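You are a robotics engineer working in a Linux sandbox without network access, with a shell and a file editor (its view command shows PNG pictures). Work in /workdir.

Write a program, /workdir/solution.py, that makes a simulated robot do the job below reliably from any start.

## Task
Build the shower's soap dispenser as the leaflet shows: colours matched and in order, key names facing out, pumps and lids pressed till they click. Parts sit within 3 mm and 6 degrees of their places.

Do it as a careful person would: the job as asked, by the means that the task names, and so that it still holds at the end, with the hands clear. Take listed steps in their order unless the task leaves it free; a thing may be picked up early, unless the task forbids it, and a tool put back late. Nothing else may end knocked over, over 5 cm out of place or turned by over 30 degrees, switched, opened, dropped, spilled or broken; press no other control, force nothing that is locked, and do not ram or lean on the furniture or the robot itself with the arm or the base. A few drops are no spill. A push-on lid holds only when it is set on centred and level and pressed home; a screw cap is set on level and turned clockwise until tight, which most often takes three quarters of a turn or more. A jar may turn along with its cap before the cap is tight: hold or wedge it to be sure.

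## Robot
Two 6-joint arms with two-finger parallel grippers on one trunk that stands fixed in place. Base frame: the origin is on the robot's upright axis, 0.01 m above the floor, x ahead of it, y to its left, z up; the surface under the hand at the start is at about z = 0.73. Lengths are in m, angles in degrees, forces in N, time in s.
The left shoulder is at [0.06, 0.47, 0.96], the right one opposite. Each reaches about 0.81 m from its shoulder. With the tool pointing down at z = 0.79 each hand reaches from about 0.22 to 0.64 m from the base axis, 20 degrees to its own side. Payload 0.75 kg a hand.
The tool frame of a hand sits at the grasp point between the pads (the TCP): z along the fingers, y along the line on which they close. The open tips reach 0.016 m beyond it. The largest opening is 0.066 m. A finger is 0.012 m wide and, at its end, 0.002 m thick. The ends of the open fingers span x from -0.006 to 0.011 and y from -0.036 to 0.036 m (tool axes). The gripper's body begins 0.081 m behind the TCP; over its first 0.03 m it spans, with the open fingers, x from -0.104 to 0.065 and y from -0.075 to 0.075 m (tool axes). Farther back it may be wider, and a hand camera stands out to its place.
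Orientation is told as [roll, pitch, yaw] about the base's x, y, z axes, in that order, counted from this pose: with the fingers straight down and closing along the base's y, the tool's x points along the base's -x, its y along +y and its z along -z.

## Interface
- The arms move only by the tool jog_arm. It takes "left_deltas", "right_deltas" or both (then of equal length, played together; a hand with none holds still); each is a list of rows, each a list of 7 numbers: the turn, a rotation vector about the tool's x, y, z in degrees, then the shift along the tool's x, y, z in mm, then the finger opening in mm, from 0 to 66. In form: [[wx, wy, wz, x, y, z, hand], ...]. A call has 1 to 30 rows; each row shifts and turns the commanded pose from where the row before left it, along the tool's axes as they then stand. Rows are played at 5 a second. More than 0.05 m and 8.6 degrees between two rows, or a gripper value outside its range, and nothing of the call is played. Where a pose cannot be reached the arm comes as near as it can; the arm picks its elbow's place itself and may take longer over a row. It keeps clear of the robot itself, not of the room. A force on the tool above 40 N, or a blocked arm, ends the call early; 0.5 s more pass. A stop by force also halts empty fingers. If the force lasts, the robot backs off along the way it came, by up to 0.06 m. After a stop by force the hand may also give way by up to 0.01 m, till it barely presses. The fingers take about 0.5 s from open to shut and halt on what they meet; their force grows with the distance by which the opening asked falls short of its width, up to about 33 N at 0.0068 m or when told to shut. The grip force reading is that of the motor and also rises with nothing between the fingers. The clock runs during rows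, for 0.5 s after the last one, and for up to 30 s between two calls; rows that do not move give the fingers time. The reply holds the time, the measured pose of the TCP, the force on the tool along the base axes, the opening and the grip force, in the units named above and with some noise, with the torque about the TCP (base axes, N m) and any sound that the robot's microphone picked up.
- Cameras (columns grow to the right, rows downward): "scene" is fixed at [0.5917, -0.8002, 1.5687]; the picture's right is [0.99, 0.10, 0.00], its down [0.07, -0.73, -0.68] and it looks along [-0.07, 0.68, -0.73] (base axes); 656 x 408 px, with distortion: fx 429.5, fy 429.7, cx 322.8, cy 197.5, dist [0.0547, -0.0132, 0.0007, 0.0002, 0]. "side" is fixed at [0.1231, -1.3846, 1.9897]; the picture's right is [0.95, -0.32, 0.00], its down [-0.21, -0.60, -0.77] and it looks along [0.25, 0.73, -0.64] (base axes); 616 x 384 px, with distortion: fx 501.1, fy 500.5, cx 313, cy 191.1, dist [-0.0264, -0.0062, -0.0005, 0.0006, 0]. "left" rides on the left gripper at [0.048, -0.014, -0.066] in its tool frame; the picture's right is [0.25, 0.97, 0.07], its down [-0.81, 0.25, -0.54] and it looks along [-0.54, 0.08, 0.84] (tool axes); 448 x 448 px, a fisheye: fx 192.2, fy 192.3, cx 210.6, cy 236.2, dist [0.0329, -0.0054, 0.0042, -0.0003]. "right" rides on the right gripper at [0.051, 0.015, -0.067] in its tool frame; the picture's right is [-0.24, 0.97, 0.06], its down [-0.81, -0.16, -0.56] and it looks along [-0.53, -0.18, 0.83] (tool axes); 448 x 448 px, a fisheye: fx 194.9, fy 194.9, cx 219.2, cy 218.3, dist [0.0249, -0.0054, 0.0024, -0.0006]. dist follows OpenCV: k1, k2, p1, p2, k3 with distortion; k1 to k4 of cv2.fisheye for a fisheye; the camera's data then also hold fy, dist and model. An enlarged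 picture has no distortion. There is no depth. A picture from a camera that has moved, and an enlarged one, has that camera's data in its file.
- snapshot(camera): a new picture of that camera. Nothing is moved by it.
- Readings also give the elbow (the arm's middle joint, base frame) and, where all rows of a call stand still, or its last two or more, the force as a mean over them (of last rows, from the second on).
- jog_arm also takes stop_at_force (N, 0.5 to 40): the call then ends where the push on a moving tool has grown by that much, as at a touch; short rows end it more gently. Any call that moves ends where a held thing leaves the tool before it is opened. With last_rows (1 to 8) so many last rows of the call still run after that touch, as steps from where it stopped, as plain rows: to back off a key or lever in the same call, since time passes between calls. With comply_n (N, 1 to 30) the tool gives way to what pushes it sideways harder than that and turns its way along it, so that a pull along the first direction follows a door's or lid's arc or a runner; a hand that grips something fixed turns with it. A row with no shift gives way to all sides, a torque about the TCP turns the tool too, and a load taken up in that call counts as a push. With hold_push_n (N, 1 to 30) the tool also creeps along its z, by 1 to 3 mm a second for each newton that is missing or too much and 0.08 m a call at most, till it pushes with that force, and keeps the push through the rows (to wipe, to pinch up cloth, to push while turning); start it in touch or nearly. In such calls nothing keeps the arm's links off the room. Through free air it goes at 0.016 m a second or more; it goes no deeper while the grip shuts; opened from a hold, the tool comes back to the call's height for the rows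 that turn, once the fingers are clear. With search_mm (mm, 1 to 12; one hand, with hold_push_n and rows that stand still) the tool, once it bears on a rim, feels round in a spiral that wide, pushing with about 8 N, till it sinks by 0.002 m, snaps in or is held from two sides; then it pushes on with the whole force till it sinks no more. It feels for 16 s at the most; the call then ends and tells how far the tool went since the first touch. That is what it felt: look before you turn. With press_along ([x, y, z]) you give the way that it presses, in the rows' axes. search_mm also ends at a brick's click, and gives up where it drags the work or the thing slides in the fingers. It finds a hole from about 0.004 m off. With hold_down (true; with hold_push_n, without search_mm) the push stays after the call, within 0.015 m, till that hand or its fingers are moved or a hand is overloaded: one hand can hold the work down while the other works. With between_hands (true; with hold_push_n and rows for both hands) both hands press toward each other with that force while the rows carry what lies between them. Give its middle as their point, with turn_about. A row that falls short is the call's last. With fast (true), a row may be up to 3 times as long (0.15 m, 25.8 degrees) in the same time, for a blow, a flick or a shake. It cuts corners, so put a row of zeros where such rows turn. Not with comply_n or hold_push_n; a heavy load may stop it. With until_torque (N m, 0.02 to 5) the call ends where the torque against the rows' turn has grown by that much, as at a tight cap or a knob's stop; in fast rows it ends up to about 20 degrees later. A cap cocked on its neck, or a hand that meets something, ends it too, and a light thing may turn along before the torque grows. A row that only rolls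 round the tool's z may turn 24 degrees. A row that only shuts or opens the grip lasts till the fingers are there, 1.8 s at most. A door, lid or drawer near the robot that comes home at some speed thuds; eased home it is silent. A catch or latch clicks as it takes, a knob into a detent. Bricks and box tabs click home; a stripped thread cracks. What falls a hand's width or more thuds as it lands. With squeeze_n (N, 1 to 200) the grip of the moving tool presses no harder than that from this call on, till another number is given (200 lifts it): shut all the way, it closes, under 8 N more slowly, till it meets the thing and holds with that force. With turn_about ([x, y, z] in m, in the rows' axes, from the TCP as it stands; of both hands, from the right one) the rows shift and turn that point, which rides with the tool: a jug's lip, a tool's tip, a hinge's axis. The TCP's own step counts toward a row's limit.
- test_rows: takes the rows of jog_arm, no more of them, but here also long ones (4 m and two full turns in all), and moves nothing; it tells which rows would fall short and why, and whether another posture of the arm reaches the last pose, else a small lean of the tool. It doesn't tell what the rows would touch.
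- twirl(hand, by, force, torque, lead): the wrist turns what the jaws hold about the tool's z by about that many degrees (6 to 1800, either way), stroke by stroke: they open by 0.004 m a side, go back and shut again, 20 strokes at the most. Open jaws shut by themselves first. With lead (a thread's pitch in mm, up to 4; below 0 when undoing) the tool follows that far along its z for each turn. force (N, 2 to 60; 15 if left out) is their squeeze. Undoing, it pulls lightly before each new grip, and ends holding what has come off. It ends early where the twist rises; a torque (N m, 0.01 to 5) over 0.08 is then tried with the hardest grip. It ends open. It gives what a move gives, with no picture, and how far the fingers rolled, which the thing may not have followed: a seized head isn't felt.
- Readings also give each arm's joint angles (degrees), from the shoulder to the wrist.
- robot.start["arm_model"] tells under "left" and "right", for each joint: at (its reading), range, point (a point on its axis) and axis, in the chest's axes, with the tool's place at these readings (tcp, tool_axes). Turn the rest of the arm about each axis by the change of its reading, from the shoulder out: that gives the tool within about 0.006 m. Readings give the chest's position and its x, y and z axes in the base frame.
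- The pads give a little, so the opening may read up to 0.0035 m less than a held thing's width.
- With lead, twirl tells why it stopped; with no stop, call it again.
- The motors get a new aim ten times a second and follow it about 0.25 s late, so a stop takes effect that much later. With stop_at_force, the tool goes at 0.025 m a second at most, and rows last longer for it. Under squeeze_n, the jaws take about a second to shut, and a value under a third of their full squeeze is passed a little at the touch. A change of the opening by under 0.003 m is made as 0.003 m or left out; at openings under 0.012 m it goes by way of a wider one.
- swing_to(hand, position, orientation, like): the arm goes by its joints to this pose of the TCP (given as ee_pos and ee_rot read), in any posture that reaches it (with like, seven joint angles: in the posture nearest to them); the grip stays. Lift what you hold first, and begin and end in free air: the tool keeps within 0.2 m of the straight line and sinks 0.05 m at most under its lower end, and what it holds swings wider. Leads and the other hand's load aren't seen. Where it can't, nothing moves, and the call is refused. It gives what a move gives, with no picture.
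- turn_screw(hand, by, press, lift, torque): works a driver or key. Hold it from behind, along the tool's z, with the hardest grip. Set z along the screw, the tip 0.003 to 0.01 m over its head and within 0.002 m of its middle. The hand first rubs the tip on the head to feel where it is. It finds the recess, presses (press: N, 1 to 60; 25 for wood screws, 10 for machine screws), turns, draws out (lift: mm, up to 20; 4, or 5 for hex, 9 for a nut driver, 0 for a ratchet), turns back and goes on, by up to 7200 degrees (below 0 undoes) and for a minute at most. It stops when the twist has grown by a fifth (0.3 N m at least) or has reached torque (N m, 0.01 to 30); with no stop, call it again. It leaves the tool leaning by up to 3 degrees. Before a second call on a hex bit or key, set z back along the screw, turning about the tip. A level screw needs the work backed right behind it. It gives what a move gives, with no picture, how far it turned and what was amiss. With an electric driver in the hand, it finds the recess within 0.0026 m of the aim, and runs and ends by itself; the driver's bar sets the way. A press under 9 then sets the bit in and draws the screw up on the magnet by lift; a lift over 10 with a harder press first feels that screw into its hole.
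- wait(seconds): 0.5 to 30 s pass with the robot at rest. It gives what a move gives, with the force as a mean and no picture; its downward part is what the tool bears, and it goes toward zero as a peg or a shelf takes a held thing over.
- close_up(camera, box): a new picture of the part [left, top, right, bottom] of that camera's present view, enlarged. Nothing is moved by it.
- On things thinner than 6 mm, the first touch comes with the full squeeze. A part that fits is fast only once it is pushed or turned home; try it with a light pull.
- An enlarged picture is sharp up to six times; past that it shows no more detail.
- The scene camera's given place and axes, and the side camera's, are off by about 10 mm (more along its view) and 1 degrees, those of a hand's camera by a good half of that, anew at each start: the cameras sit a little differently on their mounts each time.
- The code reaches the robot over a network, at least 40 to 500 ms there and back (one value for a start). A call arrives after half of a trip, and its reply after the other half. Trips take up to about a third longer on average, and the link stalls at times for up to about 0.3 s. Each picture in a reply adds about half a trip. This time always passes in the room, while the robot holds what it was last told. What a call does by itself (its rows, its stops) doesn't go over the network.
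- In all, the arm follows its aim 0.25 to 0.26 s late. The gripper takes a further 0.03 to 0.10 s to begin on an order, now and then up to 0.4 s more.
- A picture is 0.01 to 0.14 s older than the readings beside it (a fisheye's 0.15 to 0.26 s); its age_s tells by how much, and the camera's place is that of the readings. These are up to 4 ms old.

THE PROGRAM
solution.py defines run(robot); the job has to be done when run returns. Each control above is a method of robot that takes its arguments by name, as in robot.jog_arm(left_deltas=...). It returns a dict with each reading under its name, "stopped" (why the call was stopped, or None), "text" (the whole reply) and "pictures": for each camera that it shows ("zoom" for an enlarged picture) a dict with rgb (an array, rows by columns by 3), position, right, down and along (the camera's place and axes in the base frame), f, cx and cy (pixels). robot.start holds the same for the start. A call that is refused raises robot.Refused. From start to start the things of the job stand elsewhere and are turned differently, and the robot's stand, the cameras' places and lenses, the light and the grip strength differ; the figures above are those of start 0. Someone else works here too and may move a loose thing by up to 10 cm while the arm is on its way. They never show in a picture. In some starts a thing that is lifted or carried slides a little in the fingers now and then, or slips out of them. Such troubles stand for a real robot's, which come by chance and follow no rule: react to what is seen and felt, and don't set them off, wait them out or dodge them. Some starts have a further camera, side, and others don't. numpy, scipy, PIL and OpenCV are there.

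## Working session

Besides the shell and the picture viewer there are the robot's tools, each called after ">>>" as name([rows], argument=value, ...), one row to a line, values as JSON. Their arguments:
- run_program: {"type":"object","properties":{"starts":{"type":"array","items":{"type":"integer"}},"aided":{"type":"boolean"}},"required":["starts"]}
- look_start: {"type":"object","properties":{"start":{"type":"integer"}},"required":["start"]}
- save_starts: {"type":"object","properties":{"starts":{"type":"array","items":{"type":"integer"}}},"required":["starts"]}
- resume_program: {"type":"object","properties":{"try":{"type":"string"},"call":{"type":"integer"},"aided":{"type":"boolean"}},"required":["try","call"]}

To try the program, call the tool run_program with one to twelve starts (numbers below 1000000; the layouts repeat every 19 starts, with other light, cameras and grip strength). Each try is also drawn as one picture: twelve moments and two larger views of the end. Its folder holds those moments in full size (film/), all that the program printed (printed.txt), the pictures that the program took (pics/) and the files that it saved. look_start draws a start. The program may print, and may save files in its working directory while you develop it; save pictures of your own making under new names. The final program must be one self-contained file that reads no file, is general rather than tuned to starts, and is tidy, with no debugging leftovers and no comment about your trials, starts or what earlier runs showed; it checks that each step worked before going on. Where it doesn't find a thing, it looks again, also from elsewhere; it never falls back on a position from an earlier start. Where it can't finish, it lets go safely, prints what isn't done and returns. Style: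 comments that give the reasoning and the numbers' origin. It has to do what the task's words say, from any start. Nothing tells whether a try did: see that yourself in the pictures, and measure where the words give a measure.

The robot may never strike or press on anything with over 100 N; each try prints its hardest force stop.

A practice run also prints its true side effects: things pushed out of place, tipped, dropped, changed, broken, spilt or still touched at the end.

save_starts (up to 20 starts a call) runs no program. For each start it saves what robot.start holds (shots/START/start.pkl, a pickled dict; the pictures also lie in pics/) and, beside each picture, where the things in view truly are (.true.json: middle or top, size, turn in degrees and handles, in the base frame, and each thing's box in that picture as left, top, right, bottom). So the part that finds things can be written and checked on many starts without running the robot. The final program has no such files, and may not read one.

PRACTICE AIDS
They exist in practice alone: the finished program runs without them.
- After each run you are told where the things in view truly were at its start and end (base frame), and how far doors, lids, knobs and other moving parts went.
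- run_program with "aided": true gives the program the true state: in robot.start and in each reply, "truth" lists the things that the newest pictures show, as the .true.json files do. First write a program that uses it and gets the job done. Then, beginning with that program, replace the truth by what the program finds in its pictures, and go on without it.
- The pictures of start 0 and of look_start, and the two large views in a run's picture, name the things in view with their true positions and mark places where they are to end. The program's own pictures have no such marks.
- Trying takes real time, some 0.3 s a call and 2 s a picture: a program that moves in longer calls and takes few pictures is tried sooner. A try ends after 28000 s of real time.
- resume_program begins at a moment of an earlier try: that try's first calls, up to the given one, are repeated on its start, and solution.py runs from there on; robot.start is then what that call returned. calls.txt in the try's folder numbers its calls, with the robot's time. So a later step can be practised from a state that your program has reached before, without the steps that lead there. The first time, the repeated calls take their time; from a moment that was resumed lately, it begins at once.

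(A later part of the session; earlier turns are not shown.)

```bash
cd /workdir && cat src/b_shape.py src/c_view.py
```

```text
class Shape:
    """A rigid thing as edges (to find it in pictures) and solids (to hide and to hit); built in mm."""

    def __init__(self, spacing=3):
        self.spacing = spacing
        self.points, self.tangents = np.zeros((0, 3)), np.zeros((0, 3))
        self.flanks = np.zeros((0, 5))      # x, y, z, radius, slope: outline points of turned parts
        self.fillets = np.zeros((0, 10))    # point, two face normals, radius: rounded box edges
        self.cones = np.zeros((0, 6))       # x, y, lower radius and z, upper radius and z
        self.boxes = np.zeros((0, 2, 3))    # lower and upper corner

    def steps(self, length):
        count = max(1, int(round(length / self.spacing)))
        return ((np.arange(count) + 0.5) / count)[:, None]

    def add_edge(self, points, tangents):
        self.points = np.vstack([self.points, points * MM])
        self.tangents = np.vstack([self.tangents, np.broadcast_to(tangents, points.shape)])

    def line(self, *corners):
        corners = np.array(corners, float)
        for a, b in zip(corners, corners[1:]):
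            self.add_edge(a + self.steps(norm(b - a)) * (b - a), unit(b - a))
        return self

    def rings(self, *rings, x=0, y=0):
        for radius, z in rings:
            angle = 2 * np.pi * self.steps(max(2 * np.pi * radius, 16 * self.spacing))
            outward = np.cos(angle) * EX + np.sin(angle) * EY
            self.add_edge(radius * outward + (x, y, z), np.cross(EZ, outward))
        return self

    def cone(self, low, high, x=0, y=0, outline=True):
        (r0, z0), (r1, z1) = low, high
        self.cones = np.vstack([self.cones, np.array([x, y, r0, z0, r1, z1]) * MM])
        if outline:
            flank = np.array([x, y, z0, r0, 0]) + self.steps(1.5 * (z1 - z0)) * [0, 0, z1 - z0, r1 - r0, 0]
            self.flanks = np.vstack([self.flanks, flank * MM + [0, 0, 0, 0, (r1 - r0) / (z1 - z0)]])
        return self

    def box(self, low, high, fillet=None):
        corners = np.array([low, high], float)
        inset = 0.3 * (fillet or 0) * np.array([[1], [-1]])     # keeps the solid inside its rounded edges
        self.boxes = np.vstack([self.boxes, (corners + inset)[None] * MM])
        if fillet is not None:
            middle, half = corners.mean(0), (corners[1] - corners[0]) / 2 - fillet
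            for axis, p, q in itertools.product(range(3), (-1, 1), (-1, 1)):
                along, a, b = np.roll(np.eye(3), -axis, 0) * [[1], [p], [q]]
                points = middle + half * (a + b + (2 * self.steps(2 * half[axis]) - 1) * along)
                rest = np.tile(np.r_[a, b, fillet * MM], (len(points), 1))
                self.fillets = np.vstack([self.fillets, np.hstack([points * MM, rest])])
        return self

    def scaled(self, factor):
        shape = Shape()
        shape.points, shape.cones, shape.boxes = self.points * factor, self.cones * factor, self.boxes * factor
        shape.tangents, shape.flanks = self.tangents, self.flanks * ([factor] * 4 + [1])
        shape.fillets = self.fillets * ([factor] * 3 + [1] * 6 + [factor])
        return shape

    def bounds(self):
        """Lower and upper corner of the box round all solids."""
        x, y, r0, z0, r1, z1 = self.cones.T
        r = np.maximum(r0, r1)
        corners = np.vstack([self.boxes.reshape(-1, 3), np.c_[x - r, y - r, z0], np.c_[x + r, y + r, z1]])
        return np.array([corners.min(0), corners.max(0)])

    def rim(self):
        """Points on all its edges."""
        centre, a, b, radius = np.split(self.fillets, [3, 6, 9], axis=1)
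        return np.vstack([self.points, centre + radius * a, centre + radius * b])

    def edges(self, eye):
        """Points on the edges and outlines, their directions, and which of them show from eye."""
        centre, radius, slope = self.flanks[:, :3], self.flanks[:, 3:4], self.flanks[:, 4:]
        to_eye = eye - centre
        cosine = (radius + slope * to_eye[:, 2:]) / (norm(to_eye[:, :2])[:, None] + 1e-9)
        points, tangents, shown = [self.points], [self.tangents], [np.ones(len(self.points), bool)]
        for side in (-1, 1):
            angle = np.arctan2(to_eye[:, 1:2], to_eye[:, :1]) + side * np.arccos(np.clip(cosine, -1, 1))
            outward = np.cos(angle) * EX + np.sin(angle) * EY
            points.append(centre + radius * outward)
            tangents.append(unit(EZ + slope * outward))
            shown.append(abs(cosine[:, 0]) < 0.95)
        centre, a, b, radius = np.split(self.fillets, [3, 6, 9], axis=1)
        facing_a, facing_b = (((eye - centre) * n).sum(1, keepdims=True) for n in (a, b))
        points.append(centre + radius * unit(a * abs(facing_b) + b * abs(facing_a)))
        tangents.append(np.cross(a, b))
        shown.append((facing_a * facing_b)[:, 0] < 0)
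        points = np.vstack(points)
        return points, np.vstack(tangents), np.concatenate(shown) & ~self.hides(eye, points, -0.3 * MM)

    def hides(self, eye, points, grow):
        """Whether a solid, grown on all sides, lies between eye and each point."""
        ray = (points - eye)[:, None] + 1e-12
        hidden = np.zeros(len(points), bool)
        if len(self.boxes):
            a, b = (self.boxes[:, 0] - grow - eye) / ray, (self.boxes[:, 1] + grow - eye) / ray
            hidden |= (np.minimum(a, b).max(2).clip(0) < np.maximum(a, b).min(2).clip(None, 1)).any(1)
        if len(self.cones):
            x, y, r0, z0, r1, z1 = self.cones.T
            dx, dy, dz = np.moveaxis(ray, 2, 0)
            a, b = (z0 - grow - eye[2]) / dz, (z1 + grow - eye[2]) / dz
            near, far = np.minimum(a, b).clip(0), np.maximum(a, b).clip(None, 1)
            slope = (r1 - r0) / (z1 - z0)
            x, y, r, dr = eye[0] - x, eye[1] - y, r0 + grow + slope * (eye[2] - z0), slope * dz
            deepest = (-(x * dx + y * dy - r * dr) / (dx * dx + dy * dy - dr * dr + 1e-15)).clip(near, far)
            for t in (near, far, deepest):
                hidden |= ((near < far) & (np.hypot(x + t * dx, y + t * dy) < r + t * dr)).any(1)
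        return hidden

    def distance(self, points):
        """Distance of points from the solids; below zero inside."""
        points = points[..., None, :]
        nearest = np.full(points.shape[:-2], np.inf)
        if len(self.boxes):
            gap = np.maximum(self.boxes[:, 0] - points, points - self.boxes[:, 1])
            nearest = (norm(gap.clip(0)) + gap.max(-1).clip(None, 0)).min(-1)
        if len(self.cones):
            x, y, r0, z0, r1, z1 = self.cones.T
            out = np.hypot(points[..., 0] - x, points[..., 1] - y) - np.maximum(r0, r1)
            over = np.maximum(z0 - points[..., 2], points[..., 2] - z1)
            gap = np.hypot(out.clip(0), over.clip(0)) + np.maximum(out, over).clip(None, 0)
            nearest = np.minimum(nearest, gap.min(-1))
        return nearest


def fill(low, high, radius=np.inf):
    """Balls (x, y, z, radius) that fill a box; a quarter too large, so that they reach into its corners."""
    low, high = np.array([low, high], float)
    radius = min(radius, *(high - low) / 2)
    rows = [np.linspace(a + radius, b - radius, int(np.ceil((b - a - 2.1 * radius) / (1.6 * radius))) + 1)
            for a, b in zip(low, high)]
    return np.array(list(itertools.product(*rows, [1.25 * radius])))


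def carry_balls(poses, balls):
    centres = carry(poses, balls[:, :3])
    return np.concatenate([centres, np.broadcast_to(balls[:, 3:], centres.shape[:-1] + (1,))], axis=-1)


def behind_balls(eye, points, balls):
    """For each point: whether one of the balls lies between eye and it."""
    centres, hidden = balls[:, :3] - eye, []
    least = np.sqrt((norm(centres) ** 2 - balls[:, 3] ** 2).clip(0))
    for rays in np.array_split(points - eye, len(points) // 1000 + 1):
        along = unit(rays) @ centres.T
        hidden.append(((along > least) & (along < norm(rays)[:, None])).any(1))
    return np.concatenate(hidden)


class Unknown:
    """A pose that is to be found: what was believed beforehand, how far off that may be, and its best value."""

    def __init__(self, pose, degrees, millimetres, size=0):
        self.prior, self.pose, self.offset = pose, pose, np.zeros(7)
        self.allow(degrees, millimetres, size)

    def allow(self, degrees, millimetres, size=0):
        self.spread = np.r_[np.ones(3) * degrees * DEG, np.ones(3) * millimetres * MM, size]

    def move(self, step):
        self.offset = self.offset + step
        self.pose = self.prior @ frame(turn(self.offset[:3]) * (1 + self.offset[6]), self.offset[3:6])


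def product(chain):
    """The pose at the end of a chain of poses and Unknowns."""
    return functools.reduce(np.matmul, [getattr(link, "pose", link) for link in chain], np.eye(4))


class Thing:
    """A shape at a place: in the room, or in the tool frame of the arm that holds it."""

    def __init__(self, shape, pose, degrees=0, millimetres=0):
        self.shape, self.holder = shape, None
        self.believe(pose, degrees, millimetres)

    def believe(self, pose, degrees=0, millimetres=0, size=0, about=None):
        """Take this as its pose; the spreads hold in the frame `about`, by default upright at its middle."""
        about = shift(carry(pose, self.shape.bounds.mean(0))) if about is None else about
        self.place, self.rest = Unknown(about, degrees, millimetres, size), inverse(about) @ pose

    @property
    def chain(self):
        return (self.holder.chain if self.holder else []) + [self.place, self.rest]

    @property
    def pose(self):
        return product(self.chain)

    @property
    def middle(self):
        return carry(self.pose, self.shape.bounds.mean(0))

    @property
    def radius(self):
        return norm(np.ptp(self.shape.bounds, axis=0)) / 2

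    def corners(self, margin=0.0):
        return carry(self.pose, np.array(list(itertools.product(*(self.shape.bounds + [[-margin], [margin]]).T))))

    def hull(self, margin):
        """Points that lie a margin round it."""
        return carry(self.pose, (self.shape.rim[::2, None] + margin * np.r_[np.eye(3), -np.eye(3)]).reshape(-1, 3))


# ---------------------------------------------------------------- pictures

class View:
    """One picture with its lens; chain leads from the room to the camera, and balls stand for the robot."""

    def __init__(self, picture, camera=None, chain=None, balls=np.zeros((0, 4))):
        self.rgb = np.ascontiguousarray(picture["rgb"])
        self.size = np.array(self.rgb.shape[1::-1])
        self.focal = np.array([picture["f"], picture.get("fy", picture["f"])], float)
        self.centre = np.array([picture["cx"], picture["cy"]], float)
        self.fisheye = picture.get("model") == "fisheye"
        self.dist = np.r_[picture.get("dist", []), np.zeros(5)][:5]
        axes = np.column_stack([picture[name] for name in ("right", "down", "along")])
        self.chain = chain or [frame(turn(turn_vector(axes)), picture["position"])]
        self.camera, self.balls = camera, balls

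    @property
    def pose(self):
        return product(self.chain)

    @property
    def eye(self):
        return self.pose[:3, 3]

    def project(self, points):
        """Pixels of points that are given in the camera's frame."""
        xy, z = points[..., :2], points[..., 2:]
        if self.fisheye:
            radius = norm(xy)[..., None] + 1e-12
            angle = np.arctan2(radius, z)
            xy = xy / radius * angle * np.polyval(np.r_[self.dist[3::-1], 1], angle.clip(0, 1.5) ** 2)
        else:
            k1, k2, p1, p2, k3 = self.dist
            xy = xy / z.clip(1e-6)
            r2 = (xy ** 2).sum(-1, keepdims=True).clip(0, 2)
            xy = xy * (np.polyval([k3, k2, k1, 1], r2) + 2 * xy.clip(-2, 2) @ [[p2], [p1]]) + r2 * [p2, p1]
        return xy * self.focal + self.centre

    def pixels(self, points):
        return self.project(carry(inverse(self.pose), points))

    def inside(self, pixels, border=2):
        inside = ((pixels >= border) & (pixels <= self.size - 1 - border)).all(-1)
        # A fisheye's image circle ends 1.14 focal lengths from its centre.
        return inside & (norm((pixels - self.centre) / self.focal) < 1.1) if self.fisheye else inside

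    def box_round(self, points):
        """The box whose enlargement just holds the points, at seven times at most; None if none is in view."""
        points = carry(inverse(self.pose), points[self.inside(self.pixels(points))])
        if not len(points):
            return None
        flat = points[:, :2] / points[:, 2:]
        low, high, whole = flat.min(0), flat.max(0), self.size / self.focal
        half = whole / 2 * max(*(high - low) / whole, 1 / 7)
        # The enlargement is the undistorted rectangle round the box's corners.
        corners = self.project(np.c_[(low + high) / 2 + half * [[-1, -1], [1, -1], [-1, 1], [1, 1]], np.ones(4)])
        low, high = np.sort(corners, axis=0)[1:3]
        low = low.clip(0, self.size - 24)
        return np.r_[low, high.clip(low + 24, self.size)].round().astype(int).tolist()

    def shows(self, points, things=()):
        """Which points are in the picture and hidden neither by the robot nor by one of the things."""
        eye, shown = self.eye, self.inside(self.pixels(points))
        shown[shown] = ~behind_balls(eye, points[shown], self.balls)
        for thing in things:
            near = shown & behind_balls(eye, 2 * points - eye, np.r_[thing.middle, thing.radius][None])
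            if near.any():
                local = inverse(thing.pose)
                shown[near] = ~thing.shape.hides(carry(local, eye), carry(local, points[near]), 0.7 * MM)
        return shown

    @functools.lru_cache(maxsize=30)
    def edge_maps(self, level):
        """How clearly an edge runs near each pixel of the picture halved `level` times, for eight directions."""
        image, stride = self.rgb.astype(np.float32), 2 ** min(level, 2)
        for _ in range(level - 2):
            image = cv2.pyrDown(image)
        gx, gy = (cv2.Scharr(cv2.GaussianBlur(image, (0, 0), 0.7), -1, *axis) / 32 for axis in ((1, 0), (0, 1)))
        normals = spin(EZ, np.arange(8) * np.pi / 8)[:, :2, 0].tolist()
        maps = np.dstack([edge_score(gx * nx + gy * ny, gx * ny - gy * nx) for nx, ny in normals])
        maps = cv2.GaussianBlur(cv2.dilate(maps, np.ones((stride | 1,) * 2)), (0, 0), 0.2 + 0.35 * stride)
        return np.pad(np.uint8(255 * maps[stride:-stride:stride, stride:-stride:stride]), ((1, 1), (1, 1), (0, 0)))

    @functools.lru_cache(maxsize=8)
    def smooth(self):
        return cv2.GaussianBlur(self.rgb.astype(np.float32), (0, 0), 0.7)


def edge_score(across, along):
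    """0..1 for an edge with these colour gradients; half at 4 grey levels a pixel, which is above the grain."""
    strength = np.sqrt(np.maximum((norm(across) ** 2 - 4 * norm(along) ** 2) / 3 - 1, 0))
    return strength / (strength + 4)


class Sighting:
    """A thing in a view: ties the poses in both chains to the edges that the picture shows."""

    def __init__(self, view, thing, others=()):
        self.view, self.shape, self.chain = view, thing.shape, thing.chain
        self.others = [other for other in others if other is not thing]
        self.outline()

    def in_camera(self):
        return inverse(self.view.pose) @ product(self.chain)

    def outline(self):
        """Choose the model's edge points that should show, with their pixels and normals."""
        pose = self.in_camera()
        eye = inverse(pose)[:3, 3]
        points, tangents, facing = self.shape.edges(eye)
        points, tangents = points[facing], tangents[facing]
        pixels = self.view.project(carry(pose, points))
        step = self.view.project(carry(pose, points + tangents * MM)) - pixels
        per_mm = self.view.focal[0] * MM / norm(points - eye)
        shown = (norm(step) > 0.25 * per_mm) & self.view.shows(carry(product(self.chain), points), self.others)
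        self.points, self.pixels, self.share = points[shown], pixels[shown], shown.sum() / max(len(shown), 1)
        self.normals = unit(step[shown]) @ [[0, 1], [-1, 0]]
        # An edge is found to 0.4 pixels, and the models are true to 0.2 mm.
        self.noise, self.detail = np.hypot(0.4, 0.2 * per_mm[shown]), (per_mm[shown] / 2).clip(0, 1)

    def flow(self):
        """How each point's pixel moves with the room's x, y and z."""
        points = carry(product(self.chain), self.points)[:, None] + 1e-5 * np.eye(4, 3)
        pixels = self.view.pixels(points.reshape(-1, 3)).reshape(-1, 4, 2)
        return (pixels[:, :3] - pixels[:, 3:]) / 1e-5

    def sweep(self, offsets, step):
        """How many of the points would lie on an edge, with the thing shifted by each offset (step apart)."""
        if not len(self.points):
            return np.zeros(len(offsets))
        flow = self.flow()
        level = int(np.clip(np.log2(norm(flow).max(1).mean() * step) + 0.3, 0, 4))
        maps = self.view.edge_maps(level)
        pixels = np.round((self.pixels[:, None] + offsets @ flow) / 2 ** level).astype(int)
        directions = np.round(np.arctan2(*self.normals.T[::-1]) * 8 / np.pi).astype(int) % 8
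        return maps[pixels[..., 1].clip(0, maps.shape[0] - 1), pixels[..., 0].clip(0, maps.shape[1] - 1),
                    directions[:, None]].sum(0) / 255

    def search(self, reach):
        """Collect the picture's edges along each point's normal."""
        self.outline()
        self.offsets, self.scores = np.zeros((2, len(self.points), 1))
        if len(self.points):
            steps = np.arange(-int(reach) - 2, int(reach) + 3)
            track = self.pixels[:, None] + steps[:, None] * self.normals[:, None]
            sideways = self.normals[:, None] @ [[0, 1], [-1, 0]]
            left, middle, right = (cv2.remap(self.view.smooth(), np.float32(track + side * sideways), None,
                                             cv2.INTER_CUBIC, borderMode=cv2.BORDER_REPLICATE) for side in (-1, 0, 1))
            levels = (left + middle + right) / 3
            across = (levels[:, 2:] - levels[:, :-2]) / 2
            score, height = edge_score(across, cv2.blur(right - left, (3, 1))[:, 1:-1] / 2), norm(across)
            before, peak, after = height[:, :-2], height[:, 1:-1], height[:, 2:]
            self.scores = score[:, 1:-1] * (peak > before) * (peak >= after)
            self.offsets = steps[2:-2] + ((after - before) / (2 * (2 * peak - before - after).clip(1e-6))).clip(-1, 1)

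    def misfit(self, slack):
        """Each point's distance in pixels from its likeliest edge, and that match's weight."""
        moved = self.view.project(carry(self.in_camera(), self.points)) - self.pixels
        errors = (moved * self.normals).sum(1)[:, None] - self.offsets
        weights = self.scores * np.exp(-0.5 * (errors / np.maximum(slack, 2 * self.noise)[:, None]) ** 2)
        best = np.arange(len(errors)), weights.argmax(1)
        return errors[best], weights[best]

    def slopes(self, free):
        """How each point's error changes with each free pose: with its turn, shift and size, per spread."""
        points, pull = carry(product(self.chain), self.points), (self.flow() * self.normals[:, None]).sum(2)
        slopes = {}
        for sign, chain in ((1, self.chain), (-1, self.view.chain)):
            for i, link in enumerate(chain):
                if isinstance(link, Unknown) and link in free:
                    pose = product(chain[:i]) @ link.prior @ shift(link.offset[3:6])
                    lever, local = carry(inverse(pose), points), sign * pull @ pose[:3, :3]
                    slope = np.c_[np.cross(lever, local), local, (lever * local).sum(1)] * link.spread
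                    slopes[link] = slopes.get(link, 0) + slope
        return slopes


def fit(sightings, free, slacks=(5, 2.5, 0)):
    """Move the free poses till the models' edges lie on the pictures'; slacks are the pixels of play in each round."""
    slots = {unknown: np.arange(7 * i, 7 * i + 7) for i, unknown in enumerate(dict.fromkeys(free))}
    for slack in slacks if slots else ():
        for sighting in sightings:
            sighting.search(2.5 * slack + 4)
        for _ in range(4):
            matrix = np.eye(7 * len(slots))
            vector = np.concatenate([unknown.offset / (unknown.spread + 1e-12) for unknown in slots])
            for sighting in sightings:
                slopes = len(sighting.points) and sighting.slopes(slots)
                if slopes:
                    errors, weights = sighting.misfit(slack)
                    # Neighbouring points err alike, so six of them count as one.
                    weights = weights / sighting.noise ** 2 / 6
                    slot, slope = np.concatenate([slots[u] for u in slopes]), np.hstack(list(slopes.values()))
                    matrix[np.ix_(slot, slot)] += slope.T * weights @ slope
                    vector[slot] += slope.T @ (weights * errors)
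            step = -np.linalg.solve(matrix, vector)
            for unknown, slot in slots.items():
                unknown.move(step[slot] * unknown.spread)


def quality(sightings):
    """Share of the expected edge points that lie on an edge. Coarse views count less; few points prove little."""
    return sum((s.misfit(0)[1] > 0.2) @ s.detail for s in sightings) / (sum(s.detail.sum() for s in sightings) + 10)


def sweep(views, shape, poses, offsets, step, others=()):
    """For each of the poses, its best shifted copy with a score; the best first."""
    found = []
    for pose in poses:
        sightings = [Sighting(view, Thing(shape, pose), others) for view in views]
        scores = sum(s.sweep(offsets, step) for s in sightings) / (sum(len(s.points) for s in sightings) + 20)
        found.append((scores.max(), shift(offsets[scores.argmax()]) @ pose))
    return sorted(found, key=lambda entry: -entry[0])
```

```bash
cd /workdir && cat dev/ed.py dev/o.sh dev/s1.py dev/s2.py dev/st.py dev/t41.py; ls runs | tail -30; du -sh runs; df -h . | tail -1
```

```text
def sub(f,a,b):
    f='/workdir/'+f; s=open(f).read(); assert s.count(a)==1,(f,a,s.count(a)); open(f,'w').write(s.replace(a,b))
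def span(f,a,b,new):
    """replace from the start of a to the start of b (None: the end)"""
    f='/workdir/'+f; s=open(f).read(); assert s.count(a)==1,(f,a,s.count(a)); i=s.index(a); j=s.index(b,i+1) if b else len(s); open(f,'w').write(s[:i]+new+s[j:])
#!/bin/bash
# o.sh run a b : out.txt lines of those calls
awk -v a=$2 -v b=$3 '$1>=a && $1<=b' /workdir/runs/$1/out.txt | sed 's/  */ /g; s/\[ /[/g; s/ \]/]/g' | cut -c1-${4:-170}
# s1.py run : presses
import sys,glob,re
for d in sorted(glob.glob(f'/workdir/runs/{sys.argv[1]}*')):
    L=[re.sub(r'\[ ','[',re.sub(' +',' ',l)).strip() for l in open(d+'/out.txt')]
    for i,l in enumerate(L):
        if ' sits ' in l and '!' not in l: part=l
        if ' plan ' in l: plan=l.split('moves')[1]
        if ' press ' in l and not any(' press ' in x for x in L[i+1:i+3]):
            if sys.argv[2] in part: print(d[-3:],part.split(' ',2)[2],plan[3:].split('[')[0],'|',l)
# s2.py run : attempts per kind
import sys,glob,re,collections
A=collections.defaultdict(list)
for d in sorted(glob.glob(f'/workdir/runs/{sys.argv[1]}*')):
    n=0
    for l in open(d+'/out.txt'):
        w=l.split()
        if w[1]=='plan': n=0
        if w[1]=='over': n+=1
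        if w[1]=='sits' and n: A[w[3]].append(n); n=0
for k,v in A.items(): print(k,sorted(collections.Counter(v).items()))
from replay import *
import time
load_all(globals())
class R:
    def snapshot(s,camera): return s.start
    def close_up(s,camera,box): return dict(pictures=dict(zoom=s.start['pictures'][camera]))
def run_dir(st): return sorted(glob.glob(f'/workdir/runs/02[0-2]_start{st}'))[-1]
def seen(st):
    f=sorted(glob.glob(f'/workdir/runs/02[01]_start{st}/state_*v.z'))[-1]; d=os.path.dirname(f); n=int(f.split('_')[-1][:-3])
    r=Pool(d,n-3,n+50); room,views=restore(f,r); room.order=None; return room,views
def surveyed(st):
    f=sorted(f for f in glob.glob(f'/workdir/runs/02[0-2]_start{st}/state_*.z') if f[-3]!='v')[-1]
    return restore(f,R())
from t33 import *
room=restore('/workdir/runs/028_start104/state_163.z',R())
part=min(room.parts,key=lambda p:norm(p.middle-[.609,.031,.757])); P(part.pose[:3,2])
arm=room.arms['left']; rng=np.random.default_rng(0); N=100000
nF=2*len(FINGER); names=['finger']*nF+['hand %s'%(b/MM).round() for b in HAND]+['cam']*3+['fore%d'%i for i in range(len(LIMB))]+['upper']*len(LIMB)
for h in (5,15,25,35,44):
  az,tilt,roll=rng.uniform((-120,10,-180),(30,80,180),(N,3)).T
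  T=shift(carry(part.pose,h*MM*EZ))@spin(EZ,az*DEG)@spin(EY,np.pi-tilt*DEG)@spin(EZ,roll*DEG)@shift(-TIP+.002*EZ)
  cl=(np.arctan2(T[:,1,1],T[:,0,1])-np.arctan2(part.pose[1,2],part.pose[0,2]))/DEG%180-90
  q=arm.solve(T); m=arm.margin(q); ok=np.flatnonzero((m>0)&(abs(T[:,2,1])<.5)&(abs(cl)<40))[:3000]
  b=arm.balls(q[ok],.048); g=room.clearance(b,room.parts)
  for i in g.argsort()[::-1][:3]:
    d=np.minimum(room.base.shape.distance(carry(inverse(room.base.pose),b[i,:,:3])),b[i,:,2]-room.table)-b[i,:,3]
    P(h,(g>0).sum(),'az tilt roll lean askew gap margin',np.round([az[ok][i],tilt[ok][i],roll[ok][i],T[ok][i,2,1]*57,cl[ok][i],g[i]*1000,m[ok][i]]),names[d.argmin()],(q[ok][i]/DEG).round())
020_start6
020_start7
020_start8
020_start9
021_start0
021_start10
021_start11
021_start12
021_start13
021_start14
021_start15
021_start16
021_start17
021_start18
021_start9
022_start15
022_start17
023_start5
024_start5
025_start5
026_start5
027_start5
028_start101
028_start102
028_start103
028_start104
028_start105
028_start106
028_start107
028_start108
4.3G	runs
/dev/vda        252G  5.9G   76G   8% /
```

```bash
cd /workdir && python3 dev/s1.py 028 pump; python3 dev/s1.py 028 lid; grep -h -B3 -A3 "press" runs/025_start5/out.txt | head -60 | cut -c1-160
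```

```text
101 grey pump [0.3 -0.4 0. 0.4 -0. 1.3] right grip 29  | 223 press 22 [-2.3 -1.3 22. ] [-0.4 -0.7 -1.6] heard: snap
101 grey pump [0.4 -0. 0. 0. 0.1 1.2] left grip 31  | 325 press 42 [6.6 7.7 31.8] [-1.6 -3.3 0.2]
101 grey pump [0.3 -0.2 0. 0.4 0. 1.2] right grip 32  | 375 press 22 [4.1 3.5 18.1] [-0.6 -1.9 -0.2] heard: snap
101 grey pump [0.4 -0.3 0. 0.6 0.1 1.2] right grip 30  | 437 press 22 [5.2 3.3 20.8] [-0.7 -1.6 -3.2] heard: snap
102 grey pump [0.2 0.4 0. -0.3 0.2 1.3] left grip 5  | 272 press 18 [8.9 -7.5 13.7] [-0.1 0.3 -1.1] heard: snap
102 grey pump [0.3 0.4 -0. -0.2 0. 1.2] left grip 31  | 365 press 14 [2.2 -1. 15.8] [0.2 -0.7 -1.6] heard: snap
102 grey pump [0.1 -0. -0. -0. -0.1 1. ] left grip 31  | 450 press 22 [-0.1 1.3 21.5] [-0.1 0.5 -1. ] heard: snap
103 grey pump [0.2 -0.7 0. 0.8 0.1 1.3] right grip 30  | 294 press 18 [1.3 2.5 18.7] [-0.2 -0.4 -1.8] heard: snap
103 grey pump [0.1 -0.4 0. 0.1 -0.4 1. ] right grip 31  | 353 press 22 [3.6 -3.3 20.5] [0. -0. -0.4] heard: snap
103 grey pump [0.5 -0.5 0. 0.7 0.2 1.1] right grip 31  | 439 press 14 [11.8 11.7 13.6] [-0.6 -1.1 0.4] heard: snap
104 grey pump [0.3 -0.1 0. 0.3 -0.2 1.1] right grip 31  | 214 press 26 [12.6 13.3 23.6] [-1.5 -3. 0.6]
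104 grey pump [0.4 -0.4 -0. -0. 0.5 1.1] right grip 32  | 279 press 18 [-5.4 -5.5 18.8] [0.7 0.3 -0.6]
104 grey pump [0.4 -0.4 -0. -0. 0.5 1.1] right grip 32  | 280 press 22 [0. 0. 22.] [0.3 -0.3 -1.7] heard: snap
104 grey pump [0.2 0.1 0. 0.2 -0.1 1.1] right grip 31  | 343 press 26 [5.5 4. 21. ] [-1.7 -3. 0.3]
104 grey pump [0.4 -0.1 -0. 0.1 0.1 1.2] right grip 32  | 405 press 38 [12.7 14.6 29.7] [-1.2 -2.9 0.1]
104 grey pump [0.5 -0.5 -0. 0.3 0. 1.1] right grip 32  | 466 press 14 [-1.9 -2.1 15.4] [-1. -2.1 1. ]
104 grey pump [0.5 -0.5 -0. 0.3 0. 1.1] right grip 32  | 467 press 18 [11.2 12.6 14.4] [-0.3 -1.5 0. ] heard: snap
105 grey pump [-0. 0.2 0. -0.2 -0.2 1.4] left grip 5  | 276 press 14 [5.9 -3. 11.6] [-0.1 0. -2.2] heard: snap
105 grey pump [0.2 0.3 0. -0.4 0.2 1.2] left grip 5  | 336 press 18 [-5.4 4. 19. ] [-0. 0.5 -2.5] heard: snap
105 grey pump [0.3 0.4 0. -0.4 -0.1 1.1] left grip 30  | 394 press 22 [3.8 -2.6 20.7] [0. 0.1 -4.4] heard: snap
106 grey pump [-0.5 0.5 -0. -0.2 -0.1 1.3] left grip 5  | 221 press 26 [9. -7. 18.2] [-1. 0.6 -2.6] heard: snap
106 grey pump [0. 0.3 0. -0.5 0.1 1.2] left grip 4  | 284 press 18 [0.9 0.6 24.1] [-0. 0.2 -3.3] heard: snap
106 grey pump [0.4 0.2 0. -0.2 0. 1.1] left grip 30  | 349 press 22 [0.4 0.5 19.3] [0.8 -0.5 -3. ] heard: snap
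107 grey pump [-0.3 0.4 -0. -0.5 -0.6 1.2] left grip 6  | 300 press 22 [10. -5.7 17.5] [-1.1 0.5 -1.9] heard: snap
107 grey pump [0.5 0.8 0. -0.4 0.3 1. ] left grip 30  | 361 press 22 [-4.3 0.3 23.7] [-0.3 -0. -2.9] heard: snap
107 grey pump [-0.2 0.2 -0. -0.3 0.1 1.2] left grip 5  | 456 press 22 [-3.1 1.6 19.9] [-0.4 -0. -3.2] heard: snap
108 grey pump [-0.2 0.4 -0. -0.4 -0.3 1.5] left grip 5  | 294 press 22 [9.6 -6.6 17.2] [-1. 1.2 -1.8] heard: snap
108 grey pump [0.6 0.3 -0. -0.4 0.7 1.5] left grip 31  | 362 press 22 [-1.9 1.6 21.6] [0.4 0. -3.1] heard: snap
108 grey pump [-0.4 0. -0. 0.1 -0.1 1.2] left grip 35  | 446 press 22 [2.7 -1.5 23.2] [-0.1 0.3 -2. ] heard: snap
101 orange lid [0.1 0.1 0. 0.5 0.1 1.6] right grip 34  | 1020 press 30 [1.7 0.9 33. ] [-5. -3. -4.1]
101 orange lid [0.1 0. -0. 0.5 -0.4 1.6] right grip 34  | 1075 press 30 [4.2 2.8 33. ] [-5.6 -3.5 -5.6]
101 orange lid [0.1 0.1 0. -0.2 -0.4 1.6] right grip 34  | 1128 press 30 [2.6 3.1 32.3] [-5.1 -4.1 -4.5]
101 green lid [-0. 0.1 0. 0.1 1.1 1.5] right grip 32  | 1197 press 34 [6.8 -6.2 37.8] [-5.1 5. -4.8]
101 green lid [-0.2 0.3 -0. 0.7 -0. 1.4] left grip 33  | 1244 press 10 [-6.3 4.8 11.4] [-1.8 2.5 -4.1] heard: snap
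101 purple lid [0. 0.3 -0. 0. 0.6 1.6] right grip 33  | 1329 press 10 [-4.7 -2.5 12.8] [-2. -0.2 -4.2] heard: snap
102 green lid [0.2 0. 0. 0.2 -0.8 1. ] left grip 33  | 1090 press 18 [4.3 -1.1 19.5] [0.8 0.1 -5.8] heard: snap
102 purple lid [-0.2 -0. 0. 0. -0.5 1.3] left grip 33  | 1148 press 14 [-0.8 -0.5 15.9] [-1. 0.6 -5.5] heard: snap
102 orange lid [-0.2 -0.1 0. -0.2 0.2 1.3] left grip 0  | 1201 press 14 [-2. -0.8 14.6] [0.5 0.4 -6.1] heard: snap
103 orange lid [0. 0.1 0. 0.2 -0.5 1.4] left grip 32  | 1117 press 10 [-2.2 -1.2 12.5] [-2.6 -3.3 -2.2] heard: snap
103 green lid [0. 0.3 0. 0.2 -0.2 1.4] left grip 33  | 1180 press 10 [-0.2 -0.5 14.1] [-1.3 2.7 -2.2] heard: snap
103 purple lid [-0.1 0.2 -0. -0.3 -0.6 1.3] right grip 34  | 1263 press 14 [-4.8 -5. 6.8] [-6.6 -5.8 -2.5] heard: snap
105 orange lid [0.1 0. -0. -0.3 -0.4 1.4] left grip 35  | 969 press 22 [1.3 0.5 21.6] [-0.7 0.4 -5. ] heard: snap
105 green lid [-0.3 -0.1 -0. 0.7 -0.2 1.7] left grip 0  | 1022 press 14 [3.2 -1.4 16.2] [0.3 0.4 -5.4] heard: snap
105 purple lid [-0.3 0.1 0. -0.3 0.5 1.3] right grip 31  | 1085 press 18 [0.6 -1.5 20.7] [-0.2 0.3 -4.7] heard: snap
106 purple lid [-0.1 0.2 0. 0.2 0.4 1.3] left grip 34  | 955 press 18 [0.9 -1.2 19. ] [0. 0.4 -4.9] heard: snap
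106 green lid [-0.2 0. 0. -0.3 0.5 1.3] left grip 1  | 1018 press 18 [2.7 -1.9 19.3] [0.9 0. -5.8] heard: snap
106 orange lid [-0. 0.2 -0. 0.2 -0.5 1.2] left grip 0  | 1115 press 14 [3.1 -0.3 15.2] [0.3 0.4 -5.5] heard: snap
107 green lid [-0.2 0.4 -0. -0.1 -0.3 1.3] left grip 33  | 1041 press 14 [1.8 -0.5 15.4] [0.4 0.3 -5.3] heard: snap
107 orange lid [-0.5 -0.1 0. 1. 0.1 1.7] left grip 0  | 1090 press 22 [-0.3 -1.4 22.3] [0.3 0.1 -5.4] heard: snap
107 purple lid [-0.3 0. -0. 0.1 0.1 1.3] left grip 35  | 1143 press 18 [1.1 -1.9 18.4] [-0.4 -0. -4.9] heard: snap
108 purple lid [-0. -0. -0. 0.1 -0.2 1.4] left grip 33  | 1070 press 22 [3.1 -1.3 22.8] [0.6 0.9 -5. ] heard: snap
108 orange lid [0. 0.2 -0. 0.9 -0.2 1.3] left grip 35  | 1125 press 18 [2.2 -0.1 21.7] [-1.1 1.3 -5.2] heard: snap
108 green lid [-0.3 0.1 -0. 0.1 0.5 1.4] left grip 33  | 1176 press 18 [0.8 0.1 18. ] [0.3 0.4 -5.7] heard: snap
775   lower [-0.2  0.3  0.1  0.1 -0.   8.4] [-1.  -0.8  0.9]
776   lower [-0.8 -0.2 -0.   0.9 -2.5  2.4] [3.2 4.4 9.9]
777   lower [-0.7 -0.1 -0.   0.3 -1.4  2.2] [1.7 2.3 7.2]
778   press 8 [-2.6 -2.9 12.3] [460.7  12.6 883.7] 
779   press 12 [-1.8 -1.6 15.8] [460.1  12.1 883.8] 
780   press 16 [ 1.2  1.  19. ] [459.7  10.6 882.8] 
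781   press 20 [ 3.5  6.1 22.7] [459.7  10.6 882.5] 
782 TEXT heard: snap
782   press 24 [ 4.6  6.9 21.8] [458.7   8.1 873.8] heard: snap
787 look [-3.8 -0.4  0.  -2.6  4.2 -4.4] moved [ 4.4 -3.2  0.2  0.4 -1.   3.6] drift [ 0.3  0.2 -0.1] [0.21, 0.47] 0.59
787 seated green lid True [-3.8 -0.4  0.  -2.6  4.2 -4.4]
787 calls 787 wall 91 in calls 89 cpu 3 clock 1734 MB 148
```

View /workdir/start0/pics/000_scene.png

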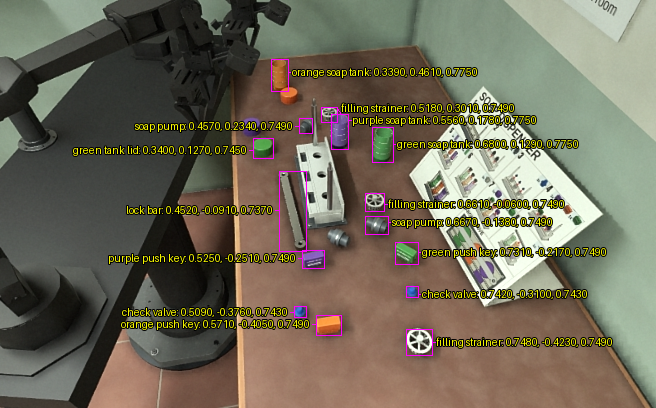

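```bash
cd /workdir && cat dev/t40.py dev/replay.py dev/t33.py dev/t32.py
```

```text
# t40.py run first last: commanded joints against read ones
from st import *
d=sys.argv[1]; a,b=map(int,sys.argv[2:4])
f=min(glob.glob(f'/workdir/runs/{d}/state_*.z'),key=lambda f:int(f.split('_')[-1][:-2])); r=R(); room=restore(f,r); n0=r.n if int(open(f'runs/{d}/out.txt').readline().split()[0])>=r.n else 0
cmd={s:link_poses(x.aim)[-1] for s,x in room.arms.items()}
for i,(n,k,rep) in enumerate(records('runs/'+d)):
    if i+n0>b: break
    if isinstance(rep,str): continue
    if n=='swing_to': s=k['hand']; cmd[s]=inverse(room.arms[s].shoulder)@frame(Rotation.from_euler('xyz',np.array(k['orientation'])*DEG).as_matrix()@FINGERS_DOWN,k['position'])
    if n!='jog_arm': continue
    s='left' if 'left_deltas' in k else 'right'; arm=room.arms[s]
    for row in k[s+'_deltas']: cmd[s]=cmd[s]@frame(turn(np.array(row[:3])*DEG),np.array(row[3:6])*MM)
    if a<=i+n0<=b:
        arm.read(rep); aim=joints_for(cmd[s]); tau=jacobian(arm.reading).T@np.r_[rep[s+'_torque'],arm.force]
        print(i+n0,s[0],len(k[s+'_deltas']),'q',(arm.reading/DEG).round(1),'aim-q',((aim-arm.reading-play(arm.reading)[0])/DEG).round(2),'tau/K',(-tau/STIFFNESS/DEG).round(2),arm.force,'z',arm.tool[:3,2].round(2))
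"""replay a recorded run offline: from replay import *; robot=Replay(dir)"""
import os
os.environ.update(OMP_NUM_THREADS="1",OPENBLAS_NUM_THREADS="1")
import pickle,cv2,numpy as np,glob,os,sys
from util import sheet,save
def records(d):
    f=open(d+'/log.pkl','rb')
    while True:
        try: yield pickle.load(f)
        except (EOFError,pickle.UnpicklingError): return
def thaw(r):
    if isinstance(r,dict): r=dict(r,pictures={c:dict(p,rgb=cv2.imdecode(p['rgb'],1)) for c,p in r['pictures'].items()})
    return r
class End(BaseException): pass
class Replay:
    class Refused(Exception): pass
    def __init__(s,d,stop=None):
        s.it=records(d); s.start=thaw(next(s.it)[2]); s.n=0; s.stop=stop; s.truth=s.start.get('truth'); s.clock=0
    def __getattr__(s,name):
        if name.startswith('__'): raise AttributeError(name)
        def call(**kw):
            if s.n==s.stop: raise End('stop')
            try: n,k,r=next(s.it)
            except StopIteration: raise End('end of log')
            s.n+=1
            if n!=name or k.get('camera')!=kw.get('camera'): raise End(f'diverged at {s.n}: {name} {kw.get("camera")} vs {n} {k.get("camera")}')
            if isinstance(r,str): raise s.Refused(r)
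            s.truth=r.get('truth') or s.truth; s.clock=r.get('clock',s.clock)
            return thaw(r)
        return call
def source(): return ''.join(open(f).read() for f in sorted(glob.glob('/workdir/src/*.py')))
def load_src(g,text=None):
    p='/tmp/src_%d.py'%os.getpid(); text=text or source(); open(p,'w').write(text); exec(compile(text,p,'exec'),g)
def draw(view,ss,up=1):
    im=cv2.resize(view.rgb,None,fx=up,fy=up,interpolation=cv2.INTER_CUBIC)
    for s in ss:
        if s.view is not view: continue
        s.search(4); e,w=s.misfit(0)
        for p,k in zip(s.pixels,w): cv2.circle(im,tuple(int(v) for v in np.round(((p+.5)*up-.5)*16)),14,(0,255,0) if k>.2 else (255,0,0),-1,cv2.LINE_AA,4)
    return im
np.set_printoptions(suppress=True,linewidth=200,legacy='1.25')
def load_all(g):
    """src with keep/restore from the wrapper"""
    w=open('/workdir/dev/wrap.py').read(); load_src(g,source()+w[:w.index('_run = run')])
class Pool:
    """answers pictures from a log by the nearest box (arms stand still)"""
    class Refused(Exception): pass
    def __init__(s,d,first,last=10**6):
        s.pics=[(i,k,r) for i,(n,k,r) in enumerate(records(d)) if first<=i<=last and n in('close_up','snapshot')]; s.n=0
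    def close_up(s,camera,box):
        c=[(abs(np.subtract(k['box'],box)).sum(),i,r) for i,k,r in s.pics if k['camera']==camera and 'box' in k]
        if c and min(c)[0]<.8*(box[2]-box[0]): return thaw(min(c)[2])
        r=[r for i,k,r in s.pics if k['camera']==camera and 'box' not in k][-1]
        return dict(pictures=dict(zoom=thaw(r)['pictures'][camera]))
    def get(s,room,n):
        i,k,r=next(p for p in s.pics if p[0]==n); return room.lens(k['camera'],list(thaw(r)['pictures'].values())[0])
def load_run(g,d):
    """the run's own code, muted, and its replay"""
    src=open(f'/workdir/runs/{d}/solution.py').read(); load_src(g,src[:src.index('_run = run')])
    g['_rec']=r=Replay('/workdir/runs/'+d); os.chdir('/tmp'); g['show']=g['keep']=g['print']=lambda *a,**k:0
    return r
import builtins; P=builtins.print
from st import *
import st as S
S.print=lambda *a:0
def hits(room,p,b):
    nm=lambda x: str(x) if isinstance(x,Part) else 'base' if x is room.base else 'leaf' if x is room.leaflet else 'plat' if x is room.platform else 'fence'
    return {n:round(g) for n,g in [('table',(b[:,2]-b[:,3]-room.table).min()*1000)]+[(nm(x),(x.shape.distance(carry(inverse(x.pose),b[:,:3]))-b[:,3]).min()*1000) for x in room.things+[room.fence] if x is not p] if g<1.5}
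def diag(room,p):
    pl=Planner(room,p); arm=min(room.arms.values(),key=lambda a:norm(p.middle-a.shoulder[:3,3])); d=p.middle-arm.shoulder[:3,3]
    ax=p.pose[:3,2] if p.kind.name=='pump' else p.pose[:3,0]
    o='d%.3f rel yaw %.0f base %s '%(norm(d[:2]),(np.arctan2(ax[1],ax[0])-np.arctan2(d[1],d[0]))/DEG%180,carry(inverse(room.base.pose),p.middle)[:2].round(3))
    for arm in room.arms.values():
        c,t=pl.stances(arm,p.pose,True); ok=c<30
        if ok.any():
            i=c.argmin(); o+=f'{arm.side[0]} ik{np.flatnonzero(ok).tolist()[:12]} '.replace(', ',',')+str(hits(room,p,arm.balls(arm.solve(t[i]),min(pl.widths[i]+SPARE,WIDEST))))
    return o
if __name__=='__main__':
  for st in map(int,sys.argv[1:]):
    room=surveyed(st)
    for p in room.parts:
        e=effort(room,p,room.loose)
        if e>2.6: P(st,p,round(e,1),diag(room,p))
# whole-job plan on the surveyed layouts
from st import *
import st as S
def sim(room,o):
    S.print=lambda *a: o.append(f'{a[1].kind.name[:2]}{a[5][0].upper()}{a[7]}:{a[8][0]:.0f}+{a[8][1]:.0f}'+('>' if a[4]>1 else ''))
    def own(p): return seat_of(room,p.kind,room.order.index(p.colour)-1 if p.colour in SOAPS else 0)
    for k in KINDS:
        stations=[0] if k.name=='bar' else [-1,0,1]; n=0
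        while stations:
            p,s=next_pair(room,k,stations); seat=seat_of(room,k,s); n+=1
            for q in in_the_way(room,p,seat):
                o.append('ASIDE'); m=Planner(room,q).plan(own(q),True)
                if m: q.believe(m.goal)
                else: o.append('NONE:'+str(q))
            for _ in range(5):
                m=Planner(room,p).plan(seat)
                if not m: o.append('NONE:%s(%.0f,%.0f,%.0f)'%(p,effort(room,p),effort(room,p,room.loose),Planner(room,p).costs(seat).min())); break
                if m.goal is seat: break
                p.believe(m.goal)
            p.believe(seat); p.seated=True; stations.remove(s)
if __name__=='__main__':
    for st in map(int,sys.argv[1:]):
        room=surveyed(st); o=[]; t=time.process_time(); sim(room,o); P(st,'%.0fs'%(time.process_time()-t),*o,flush=True)
```

```bash
cd /workdir && export PYTHONPATH=dev && python3 dev/t40.py 028_start101 1010 1021; dev/o.sh 028_start101 1005 1021; python3 dev/t40.py 028_start104 396 406; dev/o.sh 028_start104 396 406
```

```text
1005 look [-0. 0. -0. -0. 0. 0.] moved [0. 0. 0. 0. 0. 0.] [0.88] 0.91
1013 lower [-0.2 -0.7 0.1 -1.3 0.2 2.1] [-1.1 -1.2 8.3]
1014 lower [-0.1 -1. 0. -2. 0.6 2.3] [4.4 3.2 9.6]
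1015 press 10 [-4.9 -4.7 11.1] [-3.4 -1.8 -3.2] 
1016 press 14 [3.5 3.6 18.] [-2.4 -1.9 -3.3] 
1017 press 18 [-3.1 -3.3 20.8] [-3.7 -2.7 -3.1] 
1018 press 22 [1. 0.1 25.1] [-4.3 -2.9 -4.] 
1019 press 26 [0.6 2.6 29.4] [-4.8 -3. -4.1] 
1020 press 30 [1.7 0.9 33.] [-5. -3. -4.1] 
396 TEXT stops so far: 2, the hardest at 40 N
397 TEXT stops so far: 2, the hardest at 40 N
397 lower [0.2 -0.7 -0. -2.8 -0.2 0.5] [-0.6 0.2 9.2]
398 TEXT stops so far: 2, the hardest at 40 N
398 press 10 [7.9 8.9 10.8] [-0.5 -1.5 0.4] 
399 TEXT stops so far: 2, the hardest at 40 N
399 press 14 [1.2 2.7 15.3] [-0.5 -1.6 0.4] 
400 TEXT stops so far: 2, the hardest at 40 N
400 press 18 [-0.1 0.6 15.2] [-0.9 -2. 0.7] 
401 TEXT stops so far: 2, the hardest at 40 N
401 press 22 [3.2 4. 20.] [-0.9 -1.9 0.5] 
402 TEXT stops so far: 2, the hardest at 40 N
402 press 26 [6.3 7.5 21.] [-1.2 -2.4 0.2] 
403 TEXT stops so far: 2, the hardest at 40 N
403 press 30 [4.6 7. 23.8] [-1.2 -2.6 0.2] 
404 TEXT stops so far: 2, the hardest at 40 N
404 press 34 [13.3 15.1 26.3] [-1.1 -2.7 0.2] 
405 TEXT stops so far: 2, the hardest at 40 N
405 press 38 [12.7 14.6 29.7] [-1.2 -2.9 0.1] 
406 TEXT stops so far: 3, the hardest at 44 N
406 TEXT stopped in row 2 (right hand): the force on the tool passed its limit at 44 N (the readings are from after the stop); the commanded pose is now the measured oneTraceback (most recent call last):
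  File "/workdir/dev/t40.py", line 2, in <module>
    from st import *
  File "/workdir/dev/st.py", line 1, in <module>
    from replay import *
  File "/workdir/dev/replay.py", line 4, in <module>
    import pickle,cv2,numpy as np,glob,os,sys
ModuleNotFoundError: No module named 'cv2'
Traceback (most recent call last):
  File "/workdir/dev/t40.py", line 2, in <module>
    from st import *
  File "/workdir/dev/st.py", line 1, in <module>
    from replay import *
  File "/workdir/dev/replay.py", line 4, in <module>
    import pickle,cv2,numpy as np,glob,os,sys
ModuleNotFoundError: No module named 'cv2'
```

```bash
cd /workdir && python3 dev/t40.py 028_start101 1011 1021; python3 dev/t40.py 028_start104 396 406
```

```text
1011 r 4 q [43.8 54.4 38.2 -2.5 68.4  1.7] aim-q [ 0.28  0.91  0.78 -0.28 -0.54  0.43] tau/K [-0.47  0.34  0.31 -0.06  0.64  0.24] [1.  1.6 2.7] z [ 0.26  0.22 -0.94]
1012 r 5 q [43.8 54.3 38.3 -2.7 68.3  1.7] aim-q [ 0.01  0.01 -0.04  0.2   0.08  0.01] tau/K [-1.2   0.01  0.3  -0.17  1.73  0.16] [3.7 5.4 0. ] z [ 0.26  0.22 -0.94]
1013 r 7 q [43.8 54.3 39.  -2.4 67.   1.9] aim-q [ 0.33  1.09  1.03 -0.06 -0.19  0.26] tau/K [0.04 1.09 0.68 0.05 0.36 0.23] [-1.1 -1.2  8.3] z [ 0.26  0.23 -0.94]
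1014 r 7 q [43.9 54.2 39.2 -2.6 66.6  2. ] aim-q [ 0.23  1.19  1.28 -0.19 -0.26  0.17] tau/K [ 0.67  1.29  1.14  0.18  2.39 -0.38] [4.4 3.2 9.6] z [ 0.27  0.24 -0.93]
1015 r 4 q [43.9 54.5 38.5 -2.6 69.2  2.1] aim-q [ 0.17  2.08  1.58 -0.13 -0.17  0.06] tau/K [-0.    1.44  0.68  0.05 -0.81  0.2 ] [-4.9 -4.7 11.1] z [ 0.24  0.21 -0.95]
1016 r 4 q [43.9 54.3 39.  -2.8 68.5  2.1] aim-q [0.17 2.84 1.7  0.09 0.52 0.06] tau/K [-0.22  2.38  1.88  0.06  3.03  0.03] [ 3.5  3.6 18. ] z [ 0.25  0.21 -0.94]
1017 r 4 q [43.9 54.3 38.9 -2.8 69.   2.1] aim-q [0.16 3.39 2.19 0.06 0.45 0.03] tau/K [0.18 2.73 1.68 0.14 0.76 0.11] [-3.1 -3.3 20.8] z [ 0.25  0.21 -0.95]
1018 r 4 q [44.  54.3 39.  -2.9 69.1  2.2] aim-q [ 0.1   3.89  2.44  0.17  0.78 -0.07] tau/K [0.43 3.35 2.37 0.25 2.85 0.2 ] [ 1.   0.1 25.1] z [ 0.24  0.21 -0.95]
1019 r 4 q [44.  54.3 39.  -2.8 69.2  2.2] aim-q [ 0.11  4.44  2.95  0.09  0.9  -0.04] tau/K [-1.23  3.89  2.8  -0.02  3.47  0.05] [ 0.6  2.6 29.4] z [ 0.24  0.21 -0.95]
1020 r 4 q [44.  54.3 39.  -2.7 69.2  2.2] aim-q [ 0.11  5.01  3.26  0.05  1.3  -0.03] tau/K [0.38 4.36 3.11 0.26 3.71 0.03] [ 1.7  0.9 33. ] z [ 0.24  0.21 -0.95]
1021 r 4 q [44.1 54.3 39.  -3.1 68.9  2.6] aim-q [ 0.17  0.8   0.57  0.18  0.12 -0.16] tau/K [0.58 0.81 0.87 0.19 2.37 0.46] [5.4 3.9 6. ] z [ 0.25  0.21 -0.95]
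396 r 5 q [47.9 75.3 21.1  2.2 53.9 -7.7] aim-q [-0.12 -0.02  0.47  0.13 -0.3  -0.2 ] tau/K [-0.34  0.11  0.23 -0.06  1.2  -0.2 ] [ 2.8  3.8 -0.1] z [ 0.32  0.38 -0.87]
397 r 8 q [47.7 75.4 21.4  2.5 53.  -8. ] aim-q [-0.32  1.17  1.59  0.42 -0.79 -0.41] tau/K [-0.43  1.35  0.88 -0.13  1.16 -0.44] [-0.6  0.2  9.2] z [ 0.32  0.39 -0.86]
398 r 4 q [47.6 74.7 22.6  2.8 53.4 -8.3] aim-q [-0.2   2.78  0.78  0.05  1.69 -0.14] tau/K [-0.    1.97  1.74 -0.09  4.97 -0.07] [ 7.9  8.9 10.8] z [ 0.31  0.38 -0.87]
399 r 4 q [47.6 74.7 22.6  2.8 53.4 -8.3] aim-q [-0.19  3.42  1.21  0.03  2.21 -0.14] tau/K [-0.88  2.46  1.79 -0.21  3.77  0.25] [ 1.2  2.7 15.3] z [ 0.31  0.38 -0.87]
400 r 4 q [47.6 74.9 22.   2.9 54.2 -8.3] aim-q [-0.18  3.8   2.23 -0.02  2.11 -0.13] tau/K [-0.45  2.4   1.67 -0.13  3.23  0.22] [-0.1  0.6 15.2] z [ 0.3   0.38 -0.87]
401 r 4 q [47.5 75.  22.   3.  54.1 -8.4] aim-q [-0.14  4.37  2.59 -0.2   2.83 -0.01] tau/K [-0.33  3.25  2.41 -0.16  5.24  0.45] [ 3.2  4.  20. ] z [ 0.3   0.38 -0.87]
402 r 4 q [47.6 75.  21.9  2.8 54.4 -8.4] aim-q [-0.2   4.93  3.14  0.02  3.19 -0.02] tau/K [-0.38  3.54  2.76 -0.2   6.69  0.4 ] [ 6.3  7.5 21. ] z [ 0.3   0.38 -0.88]
403 r 4 q [47.6 75.  21.9  2.8 54.4 -8.5] aim-q [-0.18  5.55  3.55  0.01  3.73  0.04] tau/K [-1.2   3.95  3.   -0.22  6.94  0.69] [ 4.6  7.  23.8] z [ 0.3   0.38 -0.88]
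404 r 4 q [47.6 75.  21.9  2.8 54.4 -8.5] aim-q [-0.17  6.16  3.95 -0.    4.36  0.05] tau/K [-0.19  4.64  3.86 -0.13 10.41  0.63] [13.3 15.1 26.3] z [ 0.3   0.38 -0.88]
405 r 4 q [47.5 75.  21.9  2.8 54.5 -8.5] aim-q [-0.16  6.76  4.38 -0.06  4.9   0.07] tau/K [-0.32  5.17  4.21 -0.13 11.04  0.88] [12.7 14.6 29.7] z [ 0.3   0.38 -0.88]
TEXT stopped in row 2 (right hand): the force on the tool passed its limit at 44 N (the readings are from after the stop); the commanded pose is now the measured one
406 r 4 q [47.6 74.8 22.4  2.9 53.9 -8.5] aim-q [-0.21  7.57  4.26 -0.15  6.09  0.07] tau/K [0.4  0.45 0.27 0.07 0.16 0.02] [ 0.1 -0.5  3.3] z [ 0.3   0.38 -0.87]
```

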